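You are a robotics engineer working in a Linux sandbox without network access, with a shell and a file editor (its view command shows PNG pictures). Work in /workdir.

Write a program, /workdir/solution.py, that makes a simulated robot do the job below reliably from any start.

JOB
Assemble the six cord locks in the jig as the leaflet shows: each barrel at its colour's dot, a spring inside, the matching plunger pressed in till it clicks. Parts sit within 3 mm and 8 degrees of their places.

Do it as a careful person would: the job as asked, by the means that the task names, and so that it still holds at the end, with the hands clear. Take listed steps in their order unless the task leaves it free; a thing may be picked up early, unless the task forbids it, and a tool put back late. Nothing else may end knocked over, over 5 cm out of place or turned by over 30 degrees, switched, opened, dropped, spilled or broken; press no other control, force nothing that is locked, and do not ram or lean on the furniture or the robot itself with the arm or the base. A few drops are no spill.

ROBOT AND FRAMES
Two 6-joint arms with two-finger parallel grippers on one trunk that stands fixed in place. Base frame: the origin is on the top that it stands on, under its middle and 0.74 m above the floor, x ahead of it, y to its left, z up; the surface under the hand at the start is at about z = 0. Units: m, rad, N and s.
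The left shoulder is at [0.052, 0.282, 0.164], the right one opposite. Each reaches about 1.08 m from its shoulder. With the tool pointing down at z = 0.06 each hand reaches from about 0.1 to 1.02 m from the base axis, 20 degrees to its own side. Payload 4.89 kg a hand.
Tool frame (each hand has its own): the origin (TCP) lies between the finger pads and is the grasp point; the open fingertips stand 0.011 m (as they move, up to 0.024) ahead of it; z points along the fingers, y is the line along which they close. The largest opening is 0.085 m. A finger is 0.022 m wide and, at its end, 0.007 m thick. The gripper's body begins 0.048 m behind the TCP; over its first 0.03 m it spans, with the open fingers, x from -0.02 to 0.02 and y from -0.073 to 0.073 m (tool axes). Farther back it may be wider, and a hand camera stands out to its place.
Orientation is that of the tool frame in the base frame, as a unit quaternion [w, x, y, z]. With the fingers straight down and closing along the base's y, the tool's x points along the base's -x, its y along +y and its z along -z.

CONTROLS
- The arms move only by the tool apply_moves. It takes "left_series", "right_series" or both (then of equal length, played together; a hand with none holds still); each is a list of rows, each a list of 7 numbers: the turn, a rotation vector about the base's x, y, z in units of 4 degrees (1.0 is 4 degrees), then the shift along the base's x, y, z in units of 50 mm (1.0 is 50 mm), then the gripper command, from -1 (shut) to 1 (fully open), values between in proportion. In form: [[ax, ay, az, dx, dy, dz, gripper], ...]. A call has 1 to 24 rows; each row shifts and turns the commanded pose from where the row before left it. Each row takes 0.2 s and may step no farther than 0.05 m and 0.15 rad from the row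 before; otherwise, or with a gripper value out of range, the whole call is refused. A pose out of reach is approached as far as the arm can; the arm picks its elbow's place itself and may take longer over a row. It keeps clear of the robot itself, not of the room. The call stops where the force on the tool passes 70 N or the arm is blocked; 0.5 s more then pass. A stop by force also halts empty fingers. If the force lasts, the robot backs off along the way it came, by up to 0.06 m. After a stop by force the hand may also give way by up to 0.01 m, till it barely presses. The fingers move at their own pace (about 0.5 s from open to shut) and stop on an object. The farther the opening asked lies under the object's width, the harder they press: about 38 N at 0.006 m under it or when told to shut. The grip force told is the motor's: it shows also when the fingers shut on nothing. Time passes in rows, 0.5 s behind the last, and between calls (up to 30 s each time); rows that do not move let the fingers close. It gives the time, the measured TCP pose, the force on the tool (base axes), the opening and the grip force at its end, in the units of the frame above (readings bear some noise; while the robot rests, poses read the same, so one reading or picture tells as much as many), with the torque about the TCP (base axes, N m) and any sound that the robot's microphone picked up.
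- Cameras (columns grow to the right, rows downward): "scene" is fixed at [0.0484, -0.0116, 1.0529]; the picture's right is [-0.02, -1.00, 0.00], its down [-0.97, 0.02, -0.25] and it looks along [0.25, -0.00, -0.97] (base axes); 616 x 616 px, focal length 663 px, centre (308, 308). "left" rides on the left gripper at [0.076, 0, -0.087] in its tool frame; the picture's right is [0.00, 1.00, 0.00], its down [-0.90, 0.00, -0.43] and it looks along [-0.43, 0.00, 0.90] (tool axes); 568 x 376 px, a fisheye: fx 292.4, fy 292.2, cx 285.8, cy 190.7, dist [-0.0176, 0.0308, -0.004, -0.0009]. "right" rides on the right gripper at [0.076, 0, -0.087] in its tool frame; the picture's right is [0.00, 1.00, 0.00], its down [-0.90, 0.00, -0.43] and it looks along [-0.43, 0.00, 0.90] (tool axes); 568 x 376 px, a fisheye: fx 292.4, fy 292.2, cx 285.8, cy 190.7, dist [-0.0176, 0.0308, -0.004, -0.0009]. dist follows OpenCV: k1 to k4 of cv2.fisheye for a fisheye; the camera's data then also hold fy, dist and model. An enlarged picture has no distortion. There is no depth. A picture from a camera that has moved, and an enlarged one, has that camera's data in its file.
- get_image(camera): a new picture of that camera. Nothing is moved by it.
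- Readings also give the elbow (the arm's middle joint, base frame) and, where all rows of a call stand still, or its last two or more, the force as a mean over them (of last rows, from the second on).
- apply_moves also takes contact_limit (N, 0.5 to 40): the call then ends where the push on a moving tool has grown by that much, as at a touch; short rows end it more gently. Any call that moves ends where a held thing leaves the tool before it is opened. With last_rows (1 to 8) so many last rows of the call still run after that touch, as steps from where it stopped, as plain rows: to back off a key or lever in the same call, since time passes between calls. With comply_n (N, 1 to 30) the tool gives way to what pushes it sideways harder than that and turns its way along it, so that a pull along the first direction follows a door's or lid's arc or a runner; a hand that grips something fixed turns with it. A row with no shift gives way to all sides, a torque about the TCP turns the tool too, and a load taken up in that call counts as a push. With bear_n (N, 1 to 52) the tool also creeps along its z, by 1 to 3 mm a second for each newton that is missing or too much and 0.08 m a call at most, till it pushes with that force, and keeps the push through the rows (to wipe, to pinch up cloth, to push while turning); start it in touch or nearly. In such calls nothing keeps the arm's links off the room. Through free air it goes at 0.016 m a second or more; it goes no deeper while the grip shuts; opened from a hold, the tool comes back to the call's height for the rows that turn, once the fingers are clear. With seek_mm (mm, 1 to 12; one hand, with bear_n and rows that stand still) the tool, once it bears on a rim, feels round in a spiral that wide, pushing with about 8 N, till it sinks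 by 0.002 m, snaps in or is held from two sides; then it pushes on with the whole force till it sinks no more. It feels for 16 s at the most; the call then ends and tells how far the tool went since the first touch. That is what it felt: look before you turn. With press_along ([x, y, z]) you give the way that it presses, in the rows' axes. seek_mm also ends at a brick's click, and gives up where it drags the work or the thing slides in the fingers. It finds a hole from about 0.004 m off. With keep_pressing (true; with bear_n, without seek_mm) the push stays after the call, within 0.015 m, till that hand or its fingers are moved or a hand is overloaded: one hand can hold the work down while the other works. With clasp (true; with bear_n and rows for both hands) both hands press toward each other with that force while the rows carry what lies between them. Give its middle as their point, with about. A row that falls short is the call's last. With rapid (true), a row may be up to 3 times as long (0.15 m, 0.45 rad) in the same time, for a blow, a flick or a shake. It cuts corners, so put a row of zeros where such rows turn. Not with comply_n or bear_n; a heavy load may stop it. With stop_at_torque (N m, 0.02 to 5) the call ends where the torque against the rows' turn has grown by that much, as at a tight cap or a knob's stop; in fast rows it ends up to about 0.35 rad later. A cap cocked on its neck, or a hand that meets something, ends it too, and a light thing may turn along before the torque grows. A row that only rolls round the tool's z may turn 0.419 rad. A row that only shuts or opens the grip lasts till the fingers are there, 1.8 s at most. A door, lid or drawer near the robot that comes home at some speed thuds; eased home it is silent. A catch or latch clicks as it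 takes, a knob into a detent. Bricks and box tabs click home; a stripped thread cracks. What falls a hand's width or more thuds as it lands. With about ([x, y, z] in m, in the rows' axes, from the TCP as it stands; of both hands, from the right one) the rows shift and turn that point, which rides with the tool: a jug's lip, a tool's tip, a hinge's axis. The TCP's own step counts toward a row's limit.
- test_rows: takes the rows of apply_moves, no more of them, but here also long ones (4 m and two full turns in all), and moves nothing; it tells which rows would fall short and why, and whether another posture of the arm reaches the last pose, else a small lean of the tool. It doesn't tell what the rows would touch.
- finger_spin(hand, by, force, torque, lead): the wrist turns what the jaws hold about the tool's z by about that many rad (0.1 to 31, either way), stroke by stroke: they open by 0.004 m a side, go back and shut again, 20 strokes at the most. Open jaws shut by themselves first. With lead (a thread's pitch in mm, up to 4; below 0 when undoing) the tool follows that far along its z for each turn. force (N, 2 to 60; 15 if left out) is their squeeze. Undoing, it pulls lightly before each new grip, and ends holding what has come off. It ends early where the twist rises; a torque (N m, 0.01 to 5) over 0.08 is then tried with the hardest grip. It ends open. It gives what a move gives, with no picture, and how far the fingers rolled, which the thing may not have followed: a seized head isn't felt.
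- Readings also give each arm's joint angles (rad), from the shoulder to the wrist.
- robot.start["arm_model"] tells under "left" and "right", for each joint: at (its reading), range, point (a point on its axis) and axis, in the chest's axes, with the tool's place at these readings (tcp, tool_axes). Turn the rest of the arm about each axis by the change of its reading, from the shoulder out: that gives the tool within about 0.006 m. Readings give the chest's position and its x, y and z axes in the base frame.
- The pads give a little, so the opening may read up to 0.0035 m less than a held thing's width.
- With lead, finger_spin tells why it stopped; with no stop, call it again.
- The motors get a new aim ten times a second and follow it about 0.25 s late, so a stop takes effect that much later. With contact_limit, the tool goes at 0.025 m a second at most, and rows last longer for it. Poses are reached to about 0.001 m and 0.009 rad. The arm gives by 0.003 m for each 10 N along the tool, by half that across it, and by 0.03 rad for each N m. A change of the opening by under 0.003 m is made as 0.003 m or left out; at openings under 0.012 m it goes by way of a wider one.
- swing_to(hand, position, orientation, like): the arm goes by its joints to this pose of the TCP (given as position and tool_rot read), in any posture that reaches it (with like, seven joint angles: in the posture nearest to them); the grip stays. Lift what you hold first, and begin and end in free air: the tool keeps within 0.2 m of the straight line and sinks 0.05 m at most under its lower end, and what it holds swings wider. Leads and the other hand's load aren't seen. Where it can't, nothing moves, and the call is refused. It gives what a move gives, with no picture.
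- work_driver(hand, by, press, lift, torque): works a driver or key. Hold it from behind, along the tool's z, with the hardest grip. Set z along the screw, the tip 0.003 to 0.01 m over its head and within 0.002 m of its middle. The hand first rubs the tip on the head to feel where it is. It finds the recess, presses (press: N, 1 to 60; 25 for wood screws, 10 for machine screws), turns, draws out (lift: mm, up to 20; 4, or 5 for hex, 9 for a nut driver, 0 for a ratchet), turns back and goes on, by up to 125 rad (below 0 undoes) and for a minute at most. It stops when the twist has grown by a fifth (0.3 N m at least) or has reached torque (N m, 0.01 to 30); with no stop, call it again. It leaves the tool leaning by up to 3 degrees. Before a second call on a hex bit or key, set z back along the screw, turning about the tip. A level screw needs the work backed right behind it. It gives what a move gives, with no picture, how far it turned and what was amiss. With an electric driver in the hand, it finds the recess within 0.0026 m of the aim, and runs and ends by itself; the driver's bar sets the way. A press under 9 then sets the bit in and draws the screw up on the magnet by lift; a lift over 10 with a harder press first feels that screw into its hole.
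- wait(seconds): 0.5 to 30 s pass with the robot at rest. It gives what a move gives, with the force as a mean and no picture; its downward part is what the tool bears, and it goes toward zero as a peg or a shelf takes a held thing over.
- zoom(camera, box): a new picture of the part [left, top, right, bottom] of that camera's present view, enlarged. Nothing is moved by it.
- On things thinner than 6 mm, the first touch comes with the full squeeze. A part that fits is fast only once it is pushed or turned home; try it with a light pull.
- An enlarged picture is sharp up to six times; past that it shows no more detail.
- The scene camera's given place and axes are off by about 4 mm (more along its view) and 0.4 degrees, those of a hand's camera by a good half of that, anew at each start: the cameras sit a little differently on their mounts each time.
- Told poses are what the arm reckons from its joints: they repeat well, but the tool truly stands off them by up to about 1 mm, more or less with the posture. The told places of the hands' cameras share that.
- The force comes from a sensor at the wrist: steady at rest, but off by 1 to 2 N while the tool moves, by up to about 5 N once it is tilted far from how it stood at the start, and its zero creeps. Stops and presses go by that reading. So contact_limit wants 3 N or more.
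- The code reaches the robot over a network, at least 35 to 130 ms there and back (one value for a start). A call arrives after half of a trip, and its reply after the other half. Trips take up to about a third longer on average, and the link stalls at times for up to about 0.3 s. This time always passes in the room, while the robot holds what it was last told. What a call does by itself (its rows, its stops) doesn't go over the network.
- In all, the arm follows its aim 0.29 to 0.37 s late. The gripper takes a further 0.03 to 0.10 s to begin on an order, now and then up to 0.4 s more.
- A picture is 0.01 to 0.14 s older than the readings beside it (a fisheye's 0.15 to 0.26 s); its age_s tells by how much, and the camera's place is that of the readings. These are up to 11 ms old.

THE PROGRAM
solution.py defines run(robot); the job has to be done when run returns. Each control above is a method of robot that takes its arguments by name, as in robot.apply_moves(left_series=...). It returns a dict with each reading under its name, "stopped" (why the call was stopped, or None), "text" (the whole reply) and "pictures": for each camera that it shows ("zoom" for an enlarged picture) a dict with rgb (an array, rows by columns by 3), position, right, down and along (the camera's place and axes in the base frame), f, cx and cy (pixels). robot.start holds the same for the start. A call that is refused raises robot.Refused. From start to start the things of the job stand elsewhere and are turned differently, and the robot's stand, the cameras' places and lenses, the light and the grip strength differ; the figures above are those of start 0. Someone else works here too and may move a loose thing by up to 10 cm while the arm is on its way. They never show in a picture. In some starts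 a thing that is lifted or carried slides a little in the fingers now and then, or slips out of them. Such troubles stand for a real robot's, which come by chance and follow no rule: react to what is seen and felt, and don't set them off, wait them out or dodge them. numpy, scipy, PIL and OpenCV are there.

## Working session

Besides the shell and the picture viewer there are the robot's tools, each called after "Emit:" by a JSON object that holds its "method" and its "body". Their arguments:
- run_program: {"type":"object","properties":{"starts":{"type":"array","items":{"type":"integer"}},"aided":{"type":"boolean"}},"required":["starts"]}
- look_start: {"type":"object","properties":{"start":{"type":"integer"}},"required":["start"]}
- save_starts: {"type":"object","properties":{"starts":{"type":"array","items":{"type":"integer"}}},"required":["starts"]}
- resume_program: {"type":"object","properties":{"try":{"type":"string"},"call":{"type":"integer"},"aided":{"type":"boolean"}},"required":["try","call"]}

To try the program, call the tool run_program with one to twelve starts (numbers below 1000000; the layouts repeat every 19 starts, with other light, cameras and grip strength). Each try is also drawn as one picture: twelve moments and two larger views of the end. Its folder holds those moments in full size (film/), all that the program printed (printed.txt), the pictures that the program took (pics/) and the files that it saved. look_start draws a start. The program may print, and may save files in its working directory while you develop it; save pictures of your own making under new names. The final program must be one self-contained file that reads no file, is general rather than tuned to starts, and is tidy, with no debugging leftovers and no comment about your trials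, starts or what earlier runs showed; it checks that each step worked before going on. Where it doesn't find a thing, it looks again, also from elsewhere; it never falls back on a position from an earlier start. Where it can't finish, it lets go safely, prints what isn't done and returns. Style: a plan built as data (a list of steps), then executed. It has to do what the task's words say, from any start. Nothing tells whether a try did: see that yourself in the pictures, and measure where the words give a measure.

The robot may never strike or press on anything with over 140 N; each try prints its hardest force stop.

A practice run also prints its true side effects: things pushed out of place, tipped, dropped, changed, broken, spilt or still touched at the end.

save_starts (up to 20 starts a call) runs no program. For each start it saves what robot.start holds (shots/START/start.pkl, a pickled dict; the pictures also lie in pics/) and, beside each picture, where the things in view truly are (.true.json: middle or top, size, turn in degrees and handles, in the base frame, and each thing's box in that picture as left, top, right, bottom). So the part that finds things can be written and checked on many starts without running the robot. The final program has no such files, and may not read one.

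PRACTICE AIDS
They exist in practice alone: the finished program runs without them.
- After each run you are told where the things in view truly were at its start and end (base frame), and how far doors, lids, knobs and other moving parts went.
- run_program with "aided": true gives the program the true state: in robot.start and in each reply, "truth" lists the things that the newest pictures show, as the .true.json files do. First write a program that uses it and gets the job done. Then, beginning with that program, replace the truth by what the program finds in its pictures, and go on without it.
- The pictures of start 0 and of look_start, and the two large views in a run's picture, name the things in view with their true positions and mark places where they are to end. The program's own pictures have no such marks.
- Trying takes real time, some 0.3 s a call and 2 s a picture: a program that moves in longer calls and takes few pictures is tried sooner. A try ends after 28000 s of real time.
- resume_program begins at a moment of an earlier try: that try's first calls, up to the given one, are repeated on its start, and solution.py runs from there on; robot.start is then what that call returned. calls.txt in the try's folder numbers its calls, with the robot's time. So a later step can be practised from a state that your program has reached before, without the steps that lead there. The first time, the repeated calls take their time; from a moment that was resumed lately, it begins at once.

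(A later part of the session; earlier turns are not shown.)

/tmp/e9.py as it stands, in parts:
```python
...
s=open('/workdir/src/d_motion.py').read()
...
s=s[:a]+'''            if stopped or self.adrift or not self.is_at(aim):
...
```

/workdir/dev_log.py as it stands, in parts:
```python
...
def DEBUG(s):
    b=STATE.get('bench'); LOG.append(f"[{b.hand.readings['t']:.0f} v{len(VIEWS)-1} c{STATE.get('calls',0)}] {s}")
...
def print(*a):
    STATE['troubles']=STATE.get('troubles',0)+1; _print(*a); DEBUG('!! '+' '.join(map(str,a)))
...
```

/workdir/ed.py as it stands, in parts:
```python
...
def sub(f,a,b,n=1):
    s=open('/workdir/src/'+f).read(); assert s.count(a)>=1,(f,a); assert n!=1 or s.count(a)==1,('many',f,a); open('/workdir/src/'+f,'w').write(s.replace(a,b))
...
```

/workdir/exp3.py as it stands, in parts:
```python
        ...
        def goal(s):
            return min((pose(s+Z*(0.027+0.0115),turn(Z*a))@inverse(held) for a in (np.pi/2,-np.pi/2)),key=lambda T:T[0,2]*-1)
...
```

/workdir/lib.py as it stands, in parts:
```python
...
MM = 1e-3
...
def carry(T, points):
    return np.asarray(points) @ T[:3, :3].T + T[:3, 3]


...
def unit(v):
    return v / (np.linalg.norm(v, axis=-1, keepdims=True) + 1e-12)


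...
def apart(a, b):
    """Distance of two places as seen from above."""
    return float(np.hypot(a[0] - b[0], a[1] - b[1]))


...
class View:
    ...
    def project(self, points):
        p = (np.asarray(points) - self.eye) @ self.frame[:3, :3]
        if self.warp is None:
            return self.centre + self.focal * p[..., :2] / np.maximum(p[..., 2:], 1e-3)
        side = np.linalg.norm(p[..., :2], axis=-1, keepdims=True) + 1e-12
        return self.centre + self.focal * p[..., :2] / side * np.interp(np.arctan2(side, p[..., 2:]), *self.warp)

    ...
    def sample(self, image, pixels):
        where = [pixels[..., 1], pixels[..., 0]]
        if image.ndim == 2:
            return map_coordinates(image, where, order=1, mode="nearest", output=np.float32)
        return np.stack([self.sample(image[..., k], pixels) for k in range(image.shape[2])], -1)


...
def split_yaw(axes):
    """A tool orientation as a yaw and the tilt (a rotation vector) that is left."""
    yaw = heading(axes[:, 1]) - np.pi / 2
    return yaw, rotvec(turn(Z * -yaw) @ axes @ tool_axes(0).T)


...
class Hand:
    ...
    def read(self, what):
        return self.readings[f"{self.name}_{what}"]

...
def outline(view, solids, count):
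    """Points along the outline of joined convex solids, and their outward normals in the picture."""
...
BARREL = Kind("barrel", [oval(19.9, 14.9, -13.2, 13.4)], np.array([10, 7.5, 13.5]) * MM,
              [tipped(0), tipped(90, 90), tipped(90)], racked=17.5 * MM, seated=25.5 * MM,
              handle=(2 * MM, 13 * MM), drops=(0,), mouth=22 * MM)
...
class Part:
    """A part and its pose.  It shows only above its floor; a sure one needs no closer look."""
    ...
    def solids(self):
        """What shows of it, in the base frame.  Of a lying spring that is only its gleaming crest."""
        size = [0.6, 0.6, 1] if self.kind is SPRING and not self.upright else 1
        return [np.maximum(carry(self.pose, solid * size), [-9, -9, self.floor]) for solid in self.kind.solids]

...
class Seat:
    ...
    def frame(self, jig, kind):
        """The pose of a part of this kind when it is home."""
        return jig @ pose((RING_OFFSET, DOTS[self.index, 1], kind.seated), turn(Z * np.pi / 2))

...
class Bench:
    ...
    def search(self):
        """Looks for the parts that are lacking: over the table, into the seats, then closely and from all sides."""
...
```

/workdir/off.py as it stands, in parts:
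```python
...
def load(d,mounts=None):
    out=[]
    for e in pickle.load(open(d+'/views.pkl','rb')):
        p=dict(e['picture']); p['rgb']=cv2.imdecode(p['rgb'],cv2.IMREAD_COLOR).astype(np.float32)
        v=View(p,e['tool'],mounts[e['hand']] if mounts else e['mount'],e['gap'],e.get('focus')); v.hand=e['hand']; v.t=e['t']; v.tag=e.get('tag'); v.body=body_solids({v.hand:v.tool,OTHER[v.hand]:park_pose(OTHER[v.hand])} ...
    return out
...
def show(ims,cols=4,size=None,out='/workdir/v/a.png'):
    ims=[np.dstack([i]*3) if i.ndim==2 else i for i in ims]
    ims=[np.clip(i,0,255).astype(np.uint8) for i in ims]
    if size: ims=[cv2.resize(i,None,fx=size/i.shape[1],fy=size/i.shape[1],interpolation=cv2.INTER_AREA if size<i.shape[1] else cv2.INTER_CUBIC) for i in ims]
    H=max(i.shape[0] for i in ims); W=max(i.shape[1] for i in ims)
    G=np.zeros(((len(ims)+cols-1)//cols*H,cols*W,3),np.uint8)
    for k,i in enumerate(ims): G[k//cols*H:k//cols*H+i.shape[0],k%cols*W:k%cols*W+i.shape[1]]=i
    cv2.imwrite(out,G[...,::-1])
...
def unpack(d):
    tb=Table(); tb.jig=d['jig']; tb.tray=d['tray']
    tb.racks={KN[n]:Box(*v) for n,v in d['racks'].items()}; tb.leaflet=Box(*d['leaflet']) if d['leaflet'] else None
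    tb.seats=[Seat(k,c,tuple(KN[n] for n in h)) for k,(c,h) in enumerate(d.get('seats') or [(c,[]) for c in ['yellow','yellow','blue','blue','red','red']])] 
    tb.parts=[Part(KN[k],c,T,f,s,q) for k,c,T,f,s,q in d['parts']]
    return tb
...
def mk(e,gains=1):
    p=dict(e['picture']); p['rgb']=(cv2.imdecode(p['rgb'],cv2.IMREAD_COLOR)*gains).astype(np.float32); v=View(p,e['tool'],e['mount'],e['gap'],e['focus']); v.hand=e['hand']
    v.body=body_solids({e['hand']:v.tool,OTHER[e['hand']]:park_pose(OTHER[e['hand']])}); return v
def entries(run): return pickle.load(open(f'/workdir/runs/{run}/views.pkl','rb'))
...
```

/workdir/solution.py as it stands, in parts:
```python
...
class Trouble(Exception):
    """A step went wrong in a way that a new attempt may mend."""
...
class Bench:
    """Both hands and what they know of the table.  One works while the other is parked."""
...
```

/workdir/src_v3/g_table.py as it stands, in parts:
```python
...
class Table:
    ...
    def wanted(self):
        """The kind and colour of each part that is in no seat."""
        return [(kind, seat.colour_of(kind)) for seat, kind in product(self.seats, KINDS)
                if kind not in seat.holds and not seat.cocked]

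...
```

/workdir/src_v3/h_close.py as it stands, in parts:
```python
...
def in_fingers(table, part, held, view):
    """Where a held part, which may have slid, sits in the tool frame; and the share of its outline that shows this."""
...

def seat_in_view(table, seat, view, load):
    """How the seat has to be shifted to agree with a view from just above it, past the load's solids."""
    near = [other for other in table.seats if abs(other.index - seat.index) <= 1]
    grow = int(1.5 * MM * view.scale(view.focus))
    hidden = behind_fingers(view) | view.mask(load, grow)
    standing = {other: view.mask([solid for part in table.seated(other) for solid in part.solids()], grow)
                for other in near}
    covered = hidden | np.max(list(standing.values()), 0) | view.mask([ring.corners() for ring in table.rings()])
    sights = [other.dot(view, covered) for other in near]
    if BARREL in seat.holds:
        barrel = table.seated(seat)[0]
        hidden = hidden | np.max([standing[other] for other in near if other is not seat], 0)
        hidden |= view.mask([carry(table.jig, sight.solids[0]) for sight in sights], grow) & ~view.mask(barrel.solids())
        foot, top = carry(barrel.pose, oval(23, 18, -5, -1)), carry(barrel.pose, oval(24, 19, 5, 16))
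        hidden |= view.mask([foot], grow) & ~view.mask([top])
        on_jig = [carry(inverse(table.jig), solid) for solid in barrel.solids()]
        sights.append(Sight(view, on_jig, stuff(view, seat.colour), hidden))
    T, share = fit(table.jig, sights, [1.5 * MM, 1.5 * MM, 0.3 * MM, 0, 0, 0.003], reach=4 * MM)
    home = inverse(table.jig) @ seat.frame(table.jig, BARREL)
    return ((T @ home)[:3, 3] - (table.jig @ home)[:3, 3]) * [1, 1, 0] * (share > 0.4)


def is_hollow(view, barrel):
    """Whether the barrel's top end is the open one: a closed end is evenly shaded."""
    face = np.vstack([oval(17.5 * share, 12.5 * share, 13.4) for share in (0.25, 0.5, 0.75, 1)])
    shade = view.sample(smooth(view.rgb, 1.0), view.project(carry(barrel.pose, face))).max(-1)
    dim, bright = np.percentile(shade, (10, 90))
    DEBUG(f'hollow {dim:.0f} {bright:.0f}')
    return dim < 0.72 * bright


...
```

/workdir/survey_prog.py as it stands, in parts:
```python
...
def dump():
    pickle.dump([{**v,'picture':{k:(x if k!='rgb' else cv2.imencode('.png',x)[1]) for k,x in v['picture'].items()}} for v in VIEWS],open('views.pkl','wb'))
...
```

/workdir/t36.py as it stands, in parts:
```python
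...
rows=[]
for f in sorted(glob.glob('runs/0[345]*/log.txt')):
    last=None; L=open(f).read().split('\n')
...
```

```bash
cd /workdir; sed -i "s#runs/0\[345\]\*/log.txt#runs/0[2345]*/log.txt#" t36.py; python3 t36.py | cut -c1-2500; cat src/e_fit.py; sed -n 1,134p src/a_core.py
```

```text
92
barrel -44 -34 1 along 1.00+-0.00 max 1.0 across -0.20+-0.00 max 0.2 stalled 1
barrel -34 -15 3 along -0.20+-0.29 max 0.6 across -0.63+-0.33 max 1.1 stalled 1
barrel -15 15 25 along 0.69+-0.44 max 1.2 across -0.16+-0.69 max 1.6 stalled 8
barrel 15 34 1 along 0.10+-0.00 max 0.1 across -0.10+-0.00 max 0.1 stalled 0
spring -15 15 27 along 0.47+-0.49 max 1.3 across 0.13+-0.72 max 2.1 stalled 0
spring 15 34 3 along 0.10+-0.28 max 0.5 across 0.37+-0.73 max 1.4 stalled 0
plunger -90 -44 4 along 0.55+-1.11 max 1.8 across -0.35+-0.23 max 0.7 stalled 4
plunger -44 -34 17 along -0.12+-1.28 max 2.9 across -0.29+-0.43 max 0.9 stalled 9
plunger -15 15 9 along 0.11+-0.50 max 1.0 across 0.50+-0.73 max 1.8 stalled 0
plunger 34 90 2 along 0.45+-0.15 max 0.6 across -0.65+-0.35 max 1.0 stalled 1
[('051_start243', 'plunger', 1, 'left', 0, -50, np.float64(1.8), np.float64(-0.1), 5.8, 'v78'), ('057_start247', 'spring', 1, 'right', 90, 0, np.float64(-2.1), np.float64(0.1), -0.1, 'v44'), ('057_start247', 'spring', 2, 'right', 90, 0, np.float64(-1.9), np.float64(0.3), 0.2, 'v47'), ('057_start247', 'plunger', 0, 'right', 0, -40, np.float64(-1.9), np.float64(0.3), 5.1, 'v64'), ('057_start247', 'plunger', 1, 'right', 0, -40, np.float64(-1.9), np.float64(0.4), 5.1, 'v70'), ('057_start247', 'plunger', 2, 'right', 90, 0, np.float64(-1.8), np.float64(0.1), 0.4, 'v74'), ('057_start261', 'plunger', 5, 'right', -180, -40, np.float64(-2.9), np.float64(-0.1), 8.0, 'v94'), ('057_start261', 'plunger', 5, 'right', -180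, -40, np.float64(-2.6), np.float64(0.0), 8.3, 'v112')]


# ---------------------------------------------------------------- fitting outlines to pictures

COLOURS = ("red", "blue", "yellow")
TABLE_TINT = np.array([1.0, 1.0, 0.91])


def smooth(image, sigma):
    return cv2.GaussianBlur(image, (0, 0), sigma)


def disc(radius):
    return cv2.getStructuringElement(cv2.MORPH_ELLIPSE, (2 * int(round(radius)) + 1,) * 2)


def white_balance(view):
    """The gains that undo a camera's colour cast, from a view of the table."""
    pixels = view.project(np.array(list(product(np.arange(0.15, 0.45, 0.01), np.arange(-0.6, 0.6, 0.01), [0]))))
    rgb = view.sample(view.rgb, pixels[view.shows(pixels)]) + 1
    gains = TABLE_TINT / np.median(rgb / rgb[:, 1:2], 0)
    return gains / gains.mean()


def stuff(view, name):
    """How much each pixel looks like this material: from 0 (not at all) to 1."""
    if name not in view.layers:
        rgb = smooth(view.rgb, 0.8)
        total = rgb.sum(-1) + 12
        warm, cool = (rgb[..., 0] - rgb[..., 1]) / total, (rgb[..., 2] - rgb[..., 1]) / total
        if name == "dark":
            score = np.log(700 / total) / 2.5
        else:
            score = {"red": (warm - abs(cool) - 0.04) / 0.18,
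                     "blue": (cool - 0.04) / 0.14,
                     "yellow": (-cool - 0.9 * abs(warm - 0.03) - 0.06) / 0.09,
                     "wood": np.minimum((warm - 0.02) / 0.045, (0.08 - abs(warm + cool)) / 0.04)}[name]
        if name in COLOURS:
            solid = score > 0.5
            score = score + (binary_fill_holes(solid) & ~solid) * 9
        view.layers[name] = np.clip(score, 0, 1).astype(np.float32)
    return view.layers[name]


def outline(view, solids, count):
    """Points along the outline of joined convex solids, and their outward normals in the picture."""
    hulls = []
    for solid in solids:
        pixels = view.project(solid)
        order = cv2.convexHull(pixels.astype(np.float32), returnPoints=False)[:, 0]
        edges = np.roll(pixels[order], -1, 0) - pixels[order]
        hulls.append((solid[order], pixels[order], edges, unit(edges[:, ::-1] * [1, -1])))
    spacing = sum(np.linalg.norm(hull[2], axis=1).sum() for hull in hulls) / count
    points, normals = [], []
    for hull in hulls:
        corners, _, edges, outward = hull
        run = np.r_[0, np.cumsum(np.linalg.norm(edges, axis=1))]
        place = np.interp(np.arange(spacing / 2, run[-1], spacing), run, np.arange(len(run)))
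        edge = place.astype(int)
        on_edge = corners[edge] + (place - edge)[:, None] * (corners[(edge + 1) % len(corners)] - corners[edge])
        free = np.ones(len(edge), bool)
        for other in hulls:
            if other is not hull:
                free &= (view.project(on_edge) @ other[3].T - np.sum(other[1] * other[3], 1)).max(1) > 0.5
        points.append(on_edge[free])
        normals.append(outward[edge][free])
    return np.vstack(points), np.vstack(normals)


def find_edges(view, score, pixels, normals, reach):
    """Along each normal: how far out the score falls most steeply, and by how much."""
    step = max(1.0, reach / 12)
    offsets = np.arange(-int(reach / step) - 3, int(reach / step) + 4) * step
    profile = view.sample(score, pixels[:, None] + offsets[:, None] * normals[:, None])
    fall = (profile[:, :-4] + profile[:, 1:-3] - profile[:, 3:-1] - profile[:, 4:]) / 2
    offsets = offsets[2:-2]
    best = 1 + np.argmax((fall * (1 - 0.5 * (offsets / reach) ** 2))[:, 1:-1], axis=1)
    before, peak, after = (fall[np.arange(len(best)), best + k] for k in (-1, 0, 1))
    between = np.clip((before - after) / np.minimum(2 * (before - 2 * peak + after), -1e-6), -0.5, 0.5)
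    return offsets[best] + between * step, peak


@dataclass
class Sight:
    """Convex solids (in a thing's own frame) that a view should show where the score is high."""
    view: View
    solids: list
    score: np.ndarray
    hidden: np.ndarray = None


def fit(T, sights, freedom, axes=None, reach=4 * MM):
    """Moves a thing till its outlines lie on the pictures' edges.

    The freedom is how far it may be off T: three shifts and three turns along the axes.
    Returns its pose and the share of its visible outline that met an edge.
    """
    axes = np.eye(3) if axes is None else axes
    freedom, change, share = np.maximum(freedom, 1e-7), np.zeros(6), 0.0
    start = T
    for part in (1, 1, 0.7, 0.5, 0.35, 0.25, 0, 0, 0):
        lhs, rhs, met = np.diag(freedom ** -2.0), -change / freedom ** 2, []
        for sight in sights:
            view, scale = sight.view, sight.view.scale(T[:3, 3])
            points, normals = outline(view, [carry(T, solid) for solid in sight.solids], 120)
            pixels = view.project(points)
            seen = view.shows(pixels, 4)
            if sight.hidden is not None:
                seen &= view.sample(sight.hidden, pixels) < 0.01
            if seen.sum() < 6:
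                continue
            points, normals, pixels = points[seen], normals[seen], pixels[seen]
            blur = max(0.7, 0.15 * MM * scale)
            span = max(part * reach * scale, 4 * blur)
            miss, fall = find_edges(view, sight.score, pixels, normals, span)
            nudged = [view.project(points + 1e-4 * axis) - pixels for axis in axes.T]
            push = np.stack([np.sum(step * normals, 1) for step in nudged], 1) / 1e-4
            jacobian = np.c_[push, np.cross((points - T[:3, 3]) @ axes, push)]
            weight = np.clip(fall / 0.15 - 0.3, 0, 1) / (1 + (3 * miss / span) ** 2) / (6 * blur ** 2)
            # Blur makes a whole outline seem a little wider or narrower; that says nothing of its distance.
            swell = weight / (weight.sum() + (0.3 * MM * scale) ** -2)
            lhs += jacobian.T @ (weight[:, None] * (jacobian - swell @ jacobian))
            rhs += jacobian.T @ (weight * (miss - swell @ miss))
            met.append((fall > 0.08) & (abs(miss - swell @ miss) < 2.2 * blur))
        if not met:
            return T, 0.0
        share = float(np.concatenate(met).mean())
        change += np.linalg.solve(lhs, rhs)
        T = pose(start[:3, 3] + axes @ change[:3], turn(axes @ change[3:]) @ start[:3, :3])
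    return T, share


def pad_solids(gap):
    return [np.array([(x, side * y, z) for x, z in pad_outline(gap) for y in (gap / 2, gap / 2 + PAD_THICK)])
            for side in (1, -1)]


def finger_solids(gap):
    """Roughly what the fingers hide from their own camera, in the tool frame."""
    end, y = tip(gap), gap / 2
    finger = [[(x, y + dy, z) for x in (-0.012, 0.012) for dy in (0, 0.015) for z in (end, end - 0.04)],
              [(x, side, z) for x in (-0.021, 0.021) for side, z in
               ((y, end - 0.038), (y + 0.035, end - 0.038), (0.075, -0.065), (0.0, -0.065))]]
    return [np.array(solid) * [1, side, 1] for solid in finger for side in (1, -1)]


def behind_fingers(view, grow=4):
    return view.mask([carry(view.tool, solid) for solid in finger_solids(view.gap)], grow)


def measure_mount(view):
    """The camera's true place on the hand, from where it sees the open finger pads; and the fit's share."""
    end, y = tip(view.gap), view.gap / 2
    back = np.array(list(product((-0.004, 0.014), (y + 0.0045, y + 0.03), (end - 0.004, end - 0.05))))
    hidden = view.mask([carry(view.tool, back * [1, side, 1]) for side in (1, -1)])
    sight = Sight(view, pad_solids(view.gap), stuff(view, "dark"), hidden)
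    T, share = fit(view.tool, [sight], [6 * MM] * 3 + [0] * 3, view.tool[:3, :3], reach=9 * MM)
    return inverse(T) @ view.tool @ view.mount, share
"""Assembles six cord locks in their jig: barrels, then springs, then plungers.

The hand cameras survey the table.  Each part is then looked at closely, gripped
in a way that suits both its place and its seat, measured in the fingers, set in
by feel and checked.  Units are m, rad and N; poses are 4x4 matrices.
"""
from collections import Counter, deque
from collections.abc import Callable
from contextlib import suppress
from dataclasses import dataclass, field, replace
from functools import lru_cache, partial
from itertools import combinations, product

import cv2
import numpy as np
from scipy.ndimage import binary_fill_holes, map_coordinates
from scipy.spatial.transform import Rotation

MM = 1e-3
DEG = np.pi / 180
X, Y, Z = np.eye(3)


class Trouble(Exception):
    """A step went wrong in a way that a new attempt may mend."""


# ---------------------------------------------------------------- geometry

def turn(vector):
    return Rotation.from_rotvec(vector).as_matrix()


def rotvec(matrix):
    return Rotation.from_matrix(matrix).as_rotvec()


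def pose(place=(0, 0, 0), axes=None):
    out = np.eye(4)
    out[:3, 3] = place
    if axes is not None:
        out[:3, :3] = axes
    return out


def inverse(T):
    return pose(-T[:3, :3].T @ T[:3, 3], T[:3, :3].T)


def carry(T, points):
    return np.asarray(points) @ T[:3, :3].T + T[:3, 3]


def shifted(T, step):
    return pose(T[:3, 3] + step, T[:3, :3])


def unit(v):
    return v / (np.linalg.norm(v, axis=-1, keepdims=True) + 1e-12)


def cross(a, b):
    return np.array([a[1] * b[2] - a[2] * b[1], a[2] * b[0] - a[0] * b[2], a[0] * b[1] - a[1] * b[0]])


def wrap(angle):
    return (angle + np.pi) % (2 * np.pi) - np.pi


def heading(v):
    return np.arctan2(v[1], v[0])


def apart(a, b):
    """Distance of two places as seen from above."""
    return float(np.hypot(a[0] - b[0], a[1] - b[1]))


def tool_axes(yaw, lean=0.0):
    """Fingers down, camera toward -x at yaw 0.  A positive lean raises the camera's side."""
    return turn(Z * yaw) @ turn(Y * lean) @ np.diag([-1.0, 1.0, -1.0])


@dataclass
class Box:
    """An obstacle: a box with rounded edges."""
    frame: np.ndarray
    half: tuple
    radius: float = 0.0

    def distance(self, points):
        return Crowd([self]).distances(points)[0].reshape(np.shape(points)[:-1])

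    def corners(self):
        signs = np.array([[x, y, z] for x in (-1, 1) for y in (-1, 1) for z in (-1, 1)])
        return carry(self.frame, signs * self.half)


def capsule(a, b, radius):
    a, b = np.asarray(a, float), np.asarray(b, float)
    z = unit(b - a)
    x = unit(cross(z, X if abs(z[0]) < 0.9 else Y))
    half = (radius, radius, np.linalg.norm(b - a) / 2 + radius)
    return Box(pose((a + b) / 2, np.c_[x, cross(z, x), z]), half, radius)


class Crowd:
    """Many boxes, asked all at once."""

    def __init__(self, boxes):
        self.frames = np.array([box.frame for box in boxes])
        self.halves = np.array([box.half for box in boxes])[:, None]
        self.radii = np.array([box.radius for box in boxes])[:, None]

    def distances(self, points, which=slice(None)):
        frames, radii = self.frames[which], self.radii[which]
        q = np.abs((points - frames[:, None, :3, 3]) @ frames[:, :3, :3]) - self.halves[which] + radii[..., None]
        return np.linalg.norm(np.maximum(q, 0), axis=-1) + np.minimum(q.max(-1), 0) - radii

    def clearance(self, balls, far=0.03):
        """The least gap to these balls (rows of x, y, z, radius), capped at far."""
        middle = (balls[:, :3].min(0) + balls[:, :3].max(0)) / 2
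        spread = np.max(np.linalg.norm(balls[:, :3] - middle, axis=1) + balls[:, 3])
        near = self.distances(middle)[:, 0] < spread + far
        return float(np.min(self.distances(balls[:, :3], near) - balls[:, 3], initial=far))


def balls_along(a, b, radius, spacing):
    count = max(2, int(np.ceil(np.linalg.norm(np.subtract(b, a)) / spacing)) + 1)
    return np.c_[np.linspace(a, b, count), np.full(count, radius)]


def carry_balls(T, balls):
    return np.c_[carry(T, balls[:, :3]), balls[:, 3]]
```

```bash
cd /workdir; grep -n "class Seat" -A62 src/g_table.py; grep -n "def seated" -A8 src/g_table.py; ls -la runs/0[2345]*/views.pkl | wc -l; ls runs/0[2345]*/views.pkl | tr '\n' ' '; nproc
```

```text
73:class Seat:
74-    """A ring of the jig, the colour of its dot, the kinds of parts that are in it and their poses as last seen."""
75-    index: int
76-    colour: str = None
77-    holds: tuple = ()
78-    seen: dict = field(default_factory=dict)
79-    cocked: bool = False
80-    clicked: bool = False
81-    checked: bool = False
82-
83-    def frame(self, jig, kind):
84-        """The pose of a part of this kind when it is home."""
85-        return jig @ pose((RING_OFFSET, DOTS[self.index, 1], kind.seated), turn(Z * np.pi / 2))
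86-
87-    def skew(self, jig, kind):
88-        """How far the part of this kind is turned out of line."""
89-        return wrap(heading(self.seen[kind][:3, 0]) - heading(self.frame(jig, kind)[:3, 0]))
90-
91-    def dot(self, view, hidden):
92-        return Sight(view, [oval(12, 12, 0, power=2) + DOTS[self.index]], stuff(view, self.colour), hidden)
93-
94-    def colour_of(self, kind):
95-        return "steel" if kind is SPRING else self.colour
96-
97-    @property
98-    def due(self):
99-        """The kind of part that goes in next."""
100-        return next((kind for kind in KINDS if kind not in self.holds), None)
101-
102-
103-class Table:
104-    """All that is known of the things on the table."""
105-
106-    def __init__(self):
107-        self.jig = self.leaflet = self.tray = None
108-        self.racks, self.parts = {}, []
109-        self.seats = [Seat(k) for k in range(SEAT_COUNT)]
110-        self.barred = {name: deque(maxlen=4) for name in SIDE}      # joint angles that an arm did not get to
111-
112-    def note_snap(self, place):
113-        for seat in self.seats:
114-            seat.clicked |= SPRING in seat.holds and apart(seat.frame(self.jig, PLUNGER)[:3, 3], place) < PITCH / 2
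115-
116-    def wanted(self):
117-        """The kind and colour of each part that is in no seat."""
118-        return [(kind, seat.colour_of(kind)) for seat, kind in product(self.seats, KINDS)
119-                if kind not in seat.holds and not seat.cocked]
120-
121-    def covers(self, points):
122-        """Whether these points are over the table, clear of the mast's foot."""
123-        x, y = np.moveaxis(points, -1, 0)[:2]
124-        within = (x > TABLE_NEAR) & (x < self.jig[0, 3] + JIG_TO_WALL) & (abs(y - self.jig[1, 3]) < JIG_TO_SIDE)
125-        return within & (np.hypot(x, y) > 0.06)
126-
127-    def bounds(self):
128-        """The wall behind the table, the ends of the room for work, and the leaflet."""
129-        wall = 0.62 if self.jig is None else self.jig[0, 3] + JIG_TO_WALL
130-        boxes = [Box(pose(place), np.ones(3)) for place in ((wall + 1, 0, 0), (0, 1.75, 0), (0, -1.75, 0))]
131-        return boxes + ([self.leaflet] if self.leaflet else [])
132-
133-    def find_leaflet(self, views):
134-        seen = [spots(views, [colour], icon[2], 70, 400) for icon, colour in zip(LEAFLET_ICONS, 2 * COLOURS)]
135-        frame = constellation(LEAFLET_ICONS, seen, 10 * MM, 5)
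195:    def seated(self, *seats):
196-        """The barrels and plungers in these seats, or in all."""
197-        return [Part(kind, seat.colour, seat.frame(self.jig, kind), RING_TOP)
198-                for seat in seats or self.seats for kind in seat.holds if kind is not SPRING]
199-
200-    def obstacles(self, but=None):
201-        """All that a hand could run into, the table's top included."""
202-        boxes = [Box(pose((0, 0, -0.5)), np.array([2, 2, 0.5])), *self.racks.values(), *self.tray_boxes()]
203-        boxes += [self.leaflet] if self.leaflet else []
67
runs/021_start0/views.pkl runs/021_start15/views.pkl runs/022_start15/views.pkl runs/022_start2/views.pkl runs/023_start39/views.pkl runs/023_start41/views.pkl runs/023_start42/views.pkl runs/023_start43/views.pkl runs/023_start44/views.pkl runs/023_start45/views.pkl runs/023_start46/views.pkl runs/023_start47/views.pkl runs/024_start47/views.pkl runs/029_start48/views.pkl runs/029_start49/views.pkl runs/029_start50/views.pkl runs/029_start51/views.pkl runs/029_start52/views.pkl runs/029_start54/views.pkl runs/029_start55/views.pkl runs/029_start56/views.pkl runs/030_start53/views.pkl runs/030_start57/views.pkl runs/030_start59/views.pkl runs/030_start60/views.pkl runs/030_start63/views.pkl runs/030_start65/views.pkl runs/030_start66/views.pkl runs/030_start71/views.pkl runs/031_start48/views.pkl runs/031_start50/views.pkl runs/031_start55/views.pkl runs/032_start76/views.pkl runs/032_start78/views.pkl runs/032_start82/views.pkl runs/032_start84/views.pkl runs/032_start87/views.pkl runs/032_start90/views.pkl runs/032_start91/views.pkl runs/032_start93/views.pkl runs/037_start1016/views.pkl runs/037_start1021/views.pkl runs/037_start1027/views.pkl runs/037_start1033/views.pkl runs/037_start1038/views.pkl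 runs/037_start1070/views.pkl runs/037_start1073/views.pkl runs/037_start82/views.pkl runs/038_start102/views.pkl runs/038_start106/views.pkl runs/038_start109/views.pkl runs/038_start110/views.pkl runs/038_start112/views.pkl runs/038_start95/views.pkl runs/038_start97/views.pkl runs/038_start99/views.pkl runs/043_start114/views.pkl runs/043_start115/views.pkl runs/043_start118/views.pkl runs/043_start120/views.pkl runs/046_start207/views.pkl runs/047_start207/views.pkl runs/051_start243/views.pkl runs/052_start228/views.pkl runs/052_start243/views.pkl runs/057_start247/views.pkl runs/057_start261/views.pkl 2
```

```bash
cd /workdir; cat > t37.py <<'E'
exec(open('off.py').read())
import inspect as I, re
src=open('src/h_close.py').read(); a=src.index('def seat_in_view'); b=src.index('def is_hollow')
code=src[a:b].replace('def seat_in_view(table, seat, view, load)','def siv(table, seat, view, load, fz)').replace('0.3 * MM, 0, 0, 0.003','fz * MM, 0, 0, 0.003')
exec(code)
FZ=(0.3,0.7,1.2); out=[]
runs=sorted(glob.glob('runs/03[0278]*/views.pkl')+glob.glob('runs/0[45]*/views.pkl'))
for f in runs[int(sys.argv[1])::2]:
    run=f.split('/')[1]
    try: E=entries(run)
    except Exception as ex: continue
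    for k,e in enumerate(E):
        if e['tag']!='line_up' or not e['load']: continue
        tb=unpack(e['table']); v=mk(e); kind,col,held,goal=e['load']
        seat=min(tb.seats,key=lambda s:apart(s.frame(tb.jig,BARREL)[:3,3],goal[:3,3]))
        P=Part(KN[kind],col,v.tool@held,0.0)
        h,share=in_fingers(tb,P,held,v)
        if share>0.5: P=replace(P,pose=v.tool@h)
        y,t=split_yaw(v.tool[:3,:3])
        out.append((run,k,kind,seat.index,e['hand'],y,t[1],np.array([siv(tb,seat,v,P.solids(),z)[:2]*1000 for z in FZ])))
pickle.dump(out,open(f'/tmp/siv{sys.argv[1]}.pkl','wb'))
E
time (python3 t37.py 0 & python3 t37.py 1; wait)
cat > t38.py <<'E'
import pickle,numpy as np
np.set_printoptions(precision=2,suppress=True,linewidth=160)
R=pickle.load(open('/tmp/siv0.pkl','rb'))+pickle.load(open('/tmp/siv1.pkl','rb'))
print(len(R))
rows=[]
for r in R:
    if r[2]!='plunger': continue
    ref=[q[7][0] for q in R if q[0]==r[0] and q[4]==r[4] and q[2]!='plunger' and abs(q[6])<0.3 and q[7].any()]
    if len(ref)<2 or not r[7].any(): continue
    d=r[7]-np.median(ref,0); u=np.array([np.cos(r[5]),np.sin(r[5])])
    rows.append((np.degrees(r[6]),d@u,r[7]@u,r))
for lo,hi in ((-90,-44),(-44,-33),(-33,-15),(-15,15),(15,34),(34,90)):
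    S=[x for x in rows if lo<=x[0]<hi]
    if S: D=np.array([x[1] for x in S]); print(lo,hi,len(S),'mean',D.mean(0),'sd',D.std(0),'max',abs(D).max(0),'raw max',abs(np.array([x[2] for x in S])).max(0))
for x in rows:
    if abs(x[1][0])>1.8: print(x[3][:5],int(np.degrees(x[3][5])),int(x[0]),x[1],x[2])
E
python3 t38.py
```

```text
717
-90 -44 21 mean [0.51 0.41 0.35] sd [0.6  0.41 0.35] max [1.87 1.18 1.09] raw max [1.86 1.32 1.31]
-44 -33 73 mean [0.35 0.28 0.24] sd [0.52 0.43 0.41] max [1.97 1.48 1.6 ] raw max [2.94 2.07 1.94]
-33 -15 4 mean [0.24 0.09 0.02] sd [0.36 0.33 0.3 ] max [0.7  0.42 0.41] raw max [1.04 0.99 0.99]
-15 15 52 mean [0.01 0.06 0.11] sd [0.17 0.27 0.42] max [0.68 0.7  1.16] raw max [1.91 2.05 2.27]
15 34 8 mean [0.12 0.11 0.11] sd [0.44 0.44 0.44] max [0.82 0.82 0.82] raw max [1.56 1.55 1.52]
34 90 39 mean [-0.03 -0.03 -0.01] sd [0.45 0.45 0.45] max [1.17 1.16 1.15] raw max [2.02 2.01 2.  ]
('051_start243', 78, 'plunger', 1, 'left') 0 -50 [1.87 1.18 0.72] [1.86 1.17 0.71]
('057_start261', 94, 'plunger', 5, 'right') -180 -40 [1.97 1.1  0.24] [2.94 2.07 1.21]
real	1m19.198s
user	1m48.608s
sys	0m2.550s
```

```bash
cd /workdir; cat > t39.py <<'E'
import glob,re,numpy as np
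rows=[]
for f in sorted(glob.glob('runs/03[0278]*/log.txt')+glob.glob('runs/0[45]*/log.txt')):
    L=open(f).read().split('\n'); kind=None
    for i,l in enumerate(L):
        m=re.search(r'(barrel|plunger|spring) for (\d) at',l)
        if m: kind=m.group(1)
        if 'lower short' in l:
            s=float(re.search(r'lower short (-?[\d.]+)',l).group(1)); fin=None; bad=False; off=None
            for x in L[i+1:i+30]:
                if re.search(r'(barrel|plunger|spring) for (\d) at|inspect',x): break
                m=re.search(r'(twisted to|sought at) \[([^\]]*)\]',x)
                if m: off=np.array(m.group(2).split(),float); fin=off[2]
                if '!!' in x: bad=x.split(': ')[-1]; break
            rows.append((kind,s,fin,bad,f.split('/')[1],off))
for k in ('barrel','spring','plunger'):
    R=[r for r in rows if r[0]==k]; d=[r for r in R if r[2] is None]; t=[r for r in R if r[2] is not None]
    print(k,len(R),'direct',len(d),'bad',[(r[1],r[3],r[4]) for r in d if r[3]],'pct',np.percentile([r[1] for r in d],[50,90,99,100]).round(1))
    if t:
        print('  twisted',len(t),'ok final',np.percentile([r[2] for r in t if not r[3]],[50,75,90,97,100]).round(1),'side',np.percentile([np.hypot(*r[5][:2]) for r in t if not r[3]],[50,90,100]).round(1))
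        print('  bad',[(r[1],r[5].tolist(),r[3],r[4]) for r in t if r[3]])
E
python3 t39.py
```

```text
barrel 248 direct 182 bad [(-0.3, 'no hand can get a look at it', '030_start71'), (0.5, 'there is no free way for the arm', '032_start78'), (0.9, 'there is no free way for the arm', '032_start90'), (-0.2, 'no yellow barrel is to be found', '043_start115')] pct [0.2 0.6 1.2 1.8]
  twisted 66 ok final [-0.1  0.3  0.7  1.   2. ] side [0.8 1.7 2.2]
  bad [(6.1, [-0.1, -3.8, 2.8], 'it does not sit in its seat', '030_start53'), (7.0, [-0.8, -4.6, 2.3], 'it does not sit in its seat', '030_start53'), (7.8, [4.1, 0.1, 4.1], 'it does not sit in its seat', '030_start57'), (6.9, [-3.3, 2.1, 1.4], 'it does not sit in its seat', '030_start57'), (7.5, [-5.2, 0.5, 2.5], 'it does not sit in its seat', '030_start63'), (7.8, [2.5, -1.0, 4.5], 'it does not sit in its seat', '030_start63'), (8.3, [2.5, -1.0, 4.5], 'it does not sit in its seat', '030_start63'), (7.9, [2.5, -1.0, 4.5], 'it does not sit in its seat', '030_start63'), (7.7, [1.6, 0.8, 6.1], 'it does not go in', '030_start63'), (7.2, [1.6, 0.8, 6.1], 'it does not go in', '030_start63'), (8.0, [1.6, 0.8, 6.1], 'it does not go in', '030_start63'), (6.9, [0.8, -0.5, -0.3], 'the arm fell short', '032_start93')]
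spring 233 direct 233 bad [] pct [0.1 0.5 0.9 1.1]
plunger 235 direct 153 bad [(0.7, '[945 v104 c699] !! All six cord locks are assembled.', '052_start228'), (0.3, '[974 v109 c687] !! All six cord locks are assembled.', '052_start243'), (0.8, '[888 v96 c663] !! All six cord locks are assembled.', '057_start247')] pct [0.4 0.7 1.3 1.7]
  twisted 82 ok final [-0.2  0.2  0.4  1.9  2.3] side [1.8 3.3 5.6]
  bad [(5.6, [5.5, -0.7, -3.0], 'set the plunger in seat 2; straighten the plunger in seat 2; press the plunger in seat 2; set the plunger in seat 4; straighten the plunger in seat 4; press the plunger in seat 4; check the lock in seat 2; check the lock in seat 4', '030_start60'), (8.2, [3.4, 1.4, -1.3], 'it does not sit in its seat', '030_start71'), (4.9, [-0.0, -1.1, -0.2], 'the arm fell short', '032_start90'), (5.8, [0.0, -1.1, 0.1], 'the arm fell short', '032_start91'), (8.0, [1.2, -1.9, 2.4], 'it does not sit in its seat', '057_start261'), (8.3, [0.6, 3.1, 2.3], 'it does not sit in its seat', '057_start261')]
```

```bash
cd /workdir; python3 - <<'E'
from ed import *
sub('src/h_close.py','[1.5 * MM, 1.5 * MM, 0.3 * MM, 0, 0, 0.003]','[1.5 * MM, 1.5 * MM, 0.8 * MM, 0, 0, 0.003]')
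E
grep -n "0.8 \* MM, 0, 0, 0.003" src/h_close.py
cat > dev_round.py <<'E'

_reach=Bench.reach_for; _lower=Bench.lower; _fitp=Bench.fit_part
def _r(self,part,grasp):
    STATE['reach']=STATE.get('reach',0)+1; STATE['fake']=STATE['reach'] in (2,9,16)
    return _reach(self,part,grasp)
def _l(self,T):
    s=_lower(self,T)
    if STATE.pop('fake',False): return 4*MM
    return s
def _f(self,seat):
    if seat.index==0 and seat.due is BARREL and STATE.get('n',0)<4:
        STATE['n']=STATE.get('n',0)+1; raise Trouble('made up')
    return _fitp(self,seat)
_lr=Bench.look_round
def _lr2(self,place):
    n=len(self.table.parts); _lr(self,place); DEBUG(f'look_round parts {n} -> {len(self.table.parts)} wanted {len(self.table.wanted())}')
Bench.reach_for=_r; Bench.lower=_l; Bench.fit_part=_f; Bench.look_round=_lr2
MAXTROUBLES=22
E
./build.sh dev_log.py dev_round.py; python3 -c "import ast;ast.parse(open('solution.py').read())"; grep -n "def notice" -A42 src/g_table.py
```

```text
267:    def notice(self, view):
268-        """Adds the parts that a view shows to the known ones."""
269-        for colour in (*COLOURS, "steel"):
270-            for part in self.detect(view, colour):
271-                same = [known for known in self.parts
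272-                        if known.colour == colour and apart(known.place, part.place) < 8 * MM]
273-                if all(part.quality > known.quality for known in same):
274-                    self.parts = [known for known in self.parts if known not in same] + [part]Traceback (most recent call last):
  File "<stdin>", line 2, in <module>
  File "/workdir/ed.py", line 3, in sub
    s=open('/workdir/src/'+f).read(); assert s.count(a)>=1,(f,a); assert n!=1 or s.count(a)==1,('many',f,a); open('/workdir/src/'+f,'w').write(s.replace(a,b))
      ~~~~^^^^^^^^^^^^^^^^^^^
FileNotFoundError: [Errno 2] No such file or directory: '/workdir/src/src/h_close.py'
```

Emit:
{"method": "run_program", "body": {"starts": [261,223]}}

```text
start 261: the program ran to its end; ended at 1128 s after 833 calls; force stops 0; side effects: none; picture: runs/058_start261/film.png
truly, at the start (base frame, m): red barrel middle [0.25, 0.383, 0.018], turned -106.0 degrees; small spring middle [0.212, 0.179, 0.017], turned -89.0 degrees; red barrel middle [0.228, 0.443, 0.018], turned -128.0 degrees; small spring middle [0.114, 0.213, 0.008], turned 38.0 degrees; blue barrel middle [0.191, 0.361, 0.018], turned -111.0 degrees; small spring middle [0.148, -0.016, 0.008], turned -90.0 degrees; blue barrel middle [0.269, 0.424, 0.018], turned -94.0 degrees; small spring middle [0.119, 0.055, 0.008], turned 112.0 degrees; yellow barrel middle [0.209, 0.402, 0.018], turned -120.0 degrees; small spring middle [0.167, 0.062, 0.008], turned -49.0 degrees; yellow barrel middle [0.231, 0.342, 0.018], turned -103.0 degrees; small spring middle [0.109, -0.012, 0.008], turned 70.0 degrees; red plunger middle [0.108, -0.125, 0.007], turned 129.0 degrees; red plunger middle [0.307, -0.265, 0.017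], turned -90.0 degrees; blue plunger middle [0.239, -0.073, 0.007], turned 131.0 degrees; blue plunger middle [0.394, -0.069, 0.007], turned 145.0 degrees
truly, at the end (base frame, m): red barrel middle [0.295, 0.137, 0.026], turned -90.0 degrees; red barrel middle [0.295, 0.182, 0.026], turned -88.0 degrees; blue barrel middle [0.295, 0.048, 0.026], turned 86.0 degrees; blue barrel middle [0.295, 0.093, 0.026], turned 88.0 degrees; yellow barrel middle [0.295, -0.043, 0.026], turned 89.0 degrees; yellow barrel middle [0.295, 0.003, 0.026], turned -88.0 degrees; red plunger middle [0.295, 0.182, 0.042], turned -89.0 degrees; red plunger middle [0.295, 0.137, 0.042], turned -90.0 degrees; blue plunger middle [0.295, 0.093, 0.042], turned 90.0 degrees; blue plunger middle [0.295, 0.048, 0.042], turned 90.0 degrees; yellow plunger middle [0.295, 0.003, 0.042], turned -88.0 degrees; yellow plunger middle [0.295, -0.043, 0.042], turned -91.0 degrees
set the barrel in seat 1: made up
set the barrel in seat 1: made up
set the barrel in seat 1: made up
set the barrel in seat 1: made up
set the barrel in seat 3: the fingers met something 4 mm too early
set the spring in seat 2: the fingers met something 4 mm too early
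set the plunger in seat 2: the fingers met something 4 mm too early
set the plunger in seat 6: it does not sit in its seat
All six cord locks are assembled.

start 223: the program ran to its end; ended at 1249 s after 896 calls; force stops 0; side effects: none; picture: runs/058_start223/film.png
truly, at the start (base frame, m): red barrel middle [0.25, 0.383, 0.018], turned -106.0 degrees; small spring middle [0.212, 0.179, 0.017], turned -89.0 degrees; red barrel middle [0.228, 0.443, 0.018], turned -128.0 degrees; blue barrel middle [0.191, 0.361, 0.018], turned -111.0 degrees; small spring middle [0.148, -0.016, 0.008], turned -90.0 degrees; blue barrel middle [0.269, 0.424, 0.018], turned -94.0 degrees; small spring middle [0.119, 0.055, 0.008], turned 112.0 degrees; yellow barrel middle [0.209, 0.402, 0.018], turned -120.0 degrees; small spring middle [0.167, 0.062, 0.008], turned -49.0 degrees; yellow barrel middle [0.231, 0.342, 0.018], turned -103.0 degrees; red plunger middle [0.108, -0.125, 0.007], turned 129.0 degrees; red plunger middle [0.307, -0.265, 0.017], turned -90.0 degrees; blue plunger middle [0.239, -0.073, 0.007], turned 131.0 degrees; blue plunger middle [0.394, -0.069, 0.007], turned 145.0 degrees; yellow plunger middle [0.143, -0.161, 0.007], turned 14.0 degrees; yellow plunger middle [0.4, 0.011, 0.007], turned -14.0 degrees
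truly, at the end (base frame, m): red barrel middle [0.295, 0.137, 0.026], turned -89.0 degrees; red barrel middle [0.295, 0.182, 0.026], turned -90.0 degrees; blue barrel middle [0.295, 0.048, 0.026], turned 89.0 degrees; blue barrel middle [0.295, 0.093, 0.026], turned 87.0 degrees; yellow barrel middle [0.295, -0.043, 0.026], turned 87.0 degrees; yellow barrel middle [0.295, 0.003, 0.026], turned -93.0 degrees; red plunger middle [0.295, 0.182, 0.042], turned 91.0 degrees; red plunger middle [0.295, 0.137, 0.042], turned -89.0 degrees; blue plunger middle [0.295, 0.093, 0.042], turned 88.0 degrees; blue plunger middle [0.295, 0.048, 0.042], turned 90.0 degrees; yellow plunger middle [0.295, 0.003, 0.042], turned 90.0 degrees; yellow plunger middle [0.295, -0.043, 0.042], turned 88.0 degrees
set the barrel in seat 1: made up
set the barrel in seat 1: made up
set the barrel in seat 1: made up
set the barrel in seat 1: made up
set the barrel in seat 3: the fingers met something 4 mm too early
set the spring in seat 2: the fingers met something 4 mm too early
set the plunger in seat 2: the fingers met something 4 mm too early
set the plunger in seat 6: it does not sit in its seat
set the plunger in seat 6: it does not sit in its seat
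All six cord locks are assembled.
```

```bash
cd /workdir; python3 - <<'E'
from ed import *
sub('h_close.py','[1.5 * MM, 1.5 * MM, 0.3 * MM, 0, 0, 0.003]','[1.5 * MM, 1.5 * MM, 0.8 * MM, 0, 0, 0.003]')
E
grep -n "0.8 \* MM, 0, 0, 0.003" src/h_close.py; grep look_round runs/058*/log.txt; for s in 261 223; do echo == $s; grep -A14 'plunger for 5' runs/058_start$s/log.txt | grep -v 'top \|content\|refit\|grip gap' | cut -c1-150; done
```

```text
114:    T, share = fit(table.jig, sights, [1.5 * MM, 1.5 * MM, 0.8 * MM, 0, 0, 0.003], reach=4 * MM)
runs/058_start223/log.txt:[108 v21 c83] look_round parts 17 -> 17 wanted 17
runs/058_start223/log.txt:[358 v45 c256] look_round parts 11 -> 11 wanted 11
runs/058_start223/log.txt:[589 v73 c430] look_round parts 5 -> 5 wanted 5
runs/058_start261/log.txt:[107 v21 c83] look_round parts 17 -> 17 wanted 17
runs/058_start261/log.txt:[344 v45 c253] look_round parts 11 -> 11 wanted 11
runs/058_start261/log.txt:[588 v74 c439] look_round parts 5 -> 5 wanted 5
== 261
[932 v106 c685] red plunger for 5 at [ 108.1 -125.6    7. ] right c2.4 37/40>180/-40 
[952 v108 c698] held [ 0.1 -0.  -0.4] [-0.8 -0.  -1. ] share 0.92
[952 v108 c698] seat [-3.7  0.3  0. ]
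[955 v108 c701] lower short 8.3 of 0 at [-0.5 -0.6  8.3]
[957 v108 c702] twist 6 short 5.8
[961 v108 c705] twist -6 short 2.4
[963 v108 c707] twisted to [ 2.7 -1.6  1.2]
[984 v110 c718] !! set the plunger in seat 6: it does not sit in its seat
--
[1049 v124 c768] red plunger for 5 at [403.4 191.8   7.1] left c2.3 77/-40>-0/40 
[1066 v126 c781] held [ 0.2  0.3 -0.1] [ 1.6 -0.  -1.9] share 0.88
[1066 v126 c781] seat [-0.1  0.1  0. ]
[1070 v126 c784] lower short 4.9 of 0 at [ 0.  -0.   4.9]
[1071 v126 c785] twist 6 short -0.2
[1073 v126 c787] twisted to [ 0.2  1.6 -0.1]
[1104 v128 c811] press 5 force 20 [-1.8, 1.0, 19.7] z 53.5 False
== 223
[919 v103 c659] red plunger for 5 at [ 108.8 -124.8    7.1] right c2.5 38/40>180/-40 
[938 v105 c672] held [0.6 0.2 0.1] [-0.9  0.  -1.1] share 0.79
[938 v105 c672] seat [-2.3 -1.   0. ]
[942 v105 c675] lower short 8.1 of 0 at [-0.6 -0.2  8.1]
[944 v105 c676] twist 6 short 5.4
[948 v105 c679] twist -6 short 3.1
[952 v105 c682] twist 12 short 2.1
[958 v105 c685] twist -12 short -1.1
[960 v105 c687] twisted to [ 1.2 -2.6 -0.9]
[969 v105 c692] SHORT right aim [ 380. -286.  580.] -0/-0 is [ 378.8 -286.2  576.7] -0/-0 J [-0.0, -0.22, 0.0, 1.13, 0.92, 1.57, -0.0]
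--
[1047 v121 c750] red plunger for 5 at [376.7 153.5  11.7] left c22.1 -106/-30>-45/30 STAGE
[1085 v124 c771] inspect red plunger -> red plunger [379.1  68.4  11.5] axis [ -0.  -0. -10.] x [ 7.3 -6.8  0. ] q 0.86
[1092 v126 c777] inspect red plunger -> red plunger [381.7  66.3   9.1] axis [-7.   6.8  2.1] x [ 0.7  3.6 -9.3] q 0.91
[1092 v126 c777] red plunger for 5 at [381.7  66.3   9.1] left c2.0 -44/-35>-90/43 
[1112 v128 c790] held [-0.2  0.   0.1] [ 0.1  0.1 -0.1] share 0.93
[1112 v128 c790] seat [-0.5 -1.9 -0. ]
[1116 v128 c793] lower short 6.8 of 0 at [ 0.1 -0.5  6.8]
[1117 v128 c794] twist 6 short 3.5
[1122 v128 c797] twist -6 short 1.0
[1124 v128 c799] twisted to [-0.7 -0.6  1.2]
--
[1184 v136 c844] red plunger for 5 at [369.7 185.9   9.2] left c2.2 93/40>90/-38 
[1200 v138 c857] held [ 0.  -0.3  0.2] [-0.1  0.1 -0.1] share 0.87
[1200 v138 c857] seat [0.  0.2 0. ]
[1204 v138 c860] lower short 5.1 of 0 at [0.6 0.  5.1]
[1206 v138 c861] twist 6 short -0.5
[1208 v138 c863] twisted to [ 1.7 -0.4 -0.2]
[1225 v139 c874] press 5 force 20 [-0.9, 0.5, 17.7] z 53.1 False
[1225 v139 c875] >> apply_moves heard=snap stopped=
[1227 v139 c875] press 5 force 35 [-5.0, 2.1, 37.2] z 52.0 True
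```

```bash
cd /workdir; cat > t40.py <<'E'
exec(open('off.py').read())
ims=[]
_fit=fit
for run,k in (('058_start261',108),('058_start223',105),('057_start261',94)):
    e=entries(run)[k]; v=mk(e); tb=unpack(e['table']); seat=tb.seats[5]
    kind,col,held,goal=e['load']; P=Part(KN[kind],col,v.tool@held,0.0)
    got={}
    def fit(T,sights,fr,*a,**kw):
        r=_fit(T,sights,fr,*a,**kw); got.update(T=T,s=sights,r=r); return r
    print(seat_in_view(tb,seat,v,P.solids())*1000,got['r'][1],(got['r'][0]-got['T'])[:3,3]*1000,'elev',np.degrees(np.arcsin(unit(v.eye-goal[:3,3])[2])))
    im=v.rgb.copy()*1.2; s=got['s'][-1]
    im[s.hidden>0]*=0.6
    for T,c in ((got['T'],(0,255,0)),(got['r'][0],(0,255,255))):
        for s in got['s']:
            pts,n=outline(v,[carry(T,x) for x in s.solids],120); px=v.project(pts)
            for p,h in zip(px,v.sample(s.hidden,px)):
                if h<0.01: cv2.circle(im,tuple(np.round(p).astype(int)),1,c,-1)
    ims.append(im); ims.append(got['s'][-1].score*255)
show(ims[::2]+ims[1::2],3,size=600)
E
python3 t40.py
```

```text
[-2.3    0.262  0.   ] 0.8837209302325582 [-2.153  0.232  1.19 ] elev 29.814515761243033
[-1.451 -0.97   0.   ] 0.922077922077922 [-1.398 -0.981  0.685] elev 30.265338068864875
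[-1.862 -0.077  0.   ] 0.8987341772151899 [-1.772 -0.095  0.851] elev 29.72175184111357
```

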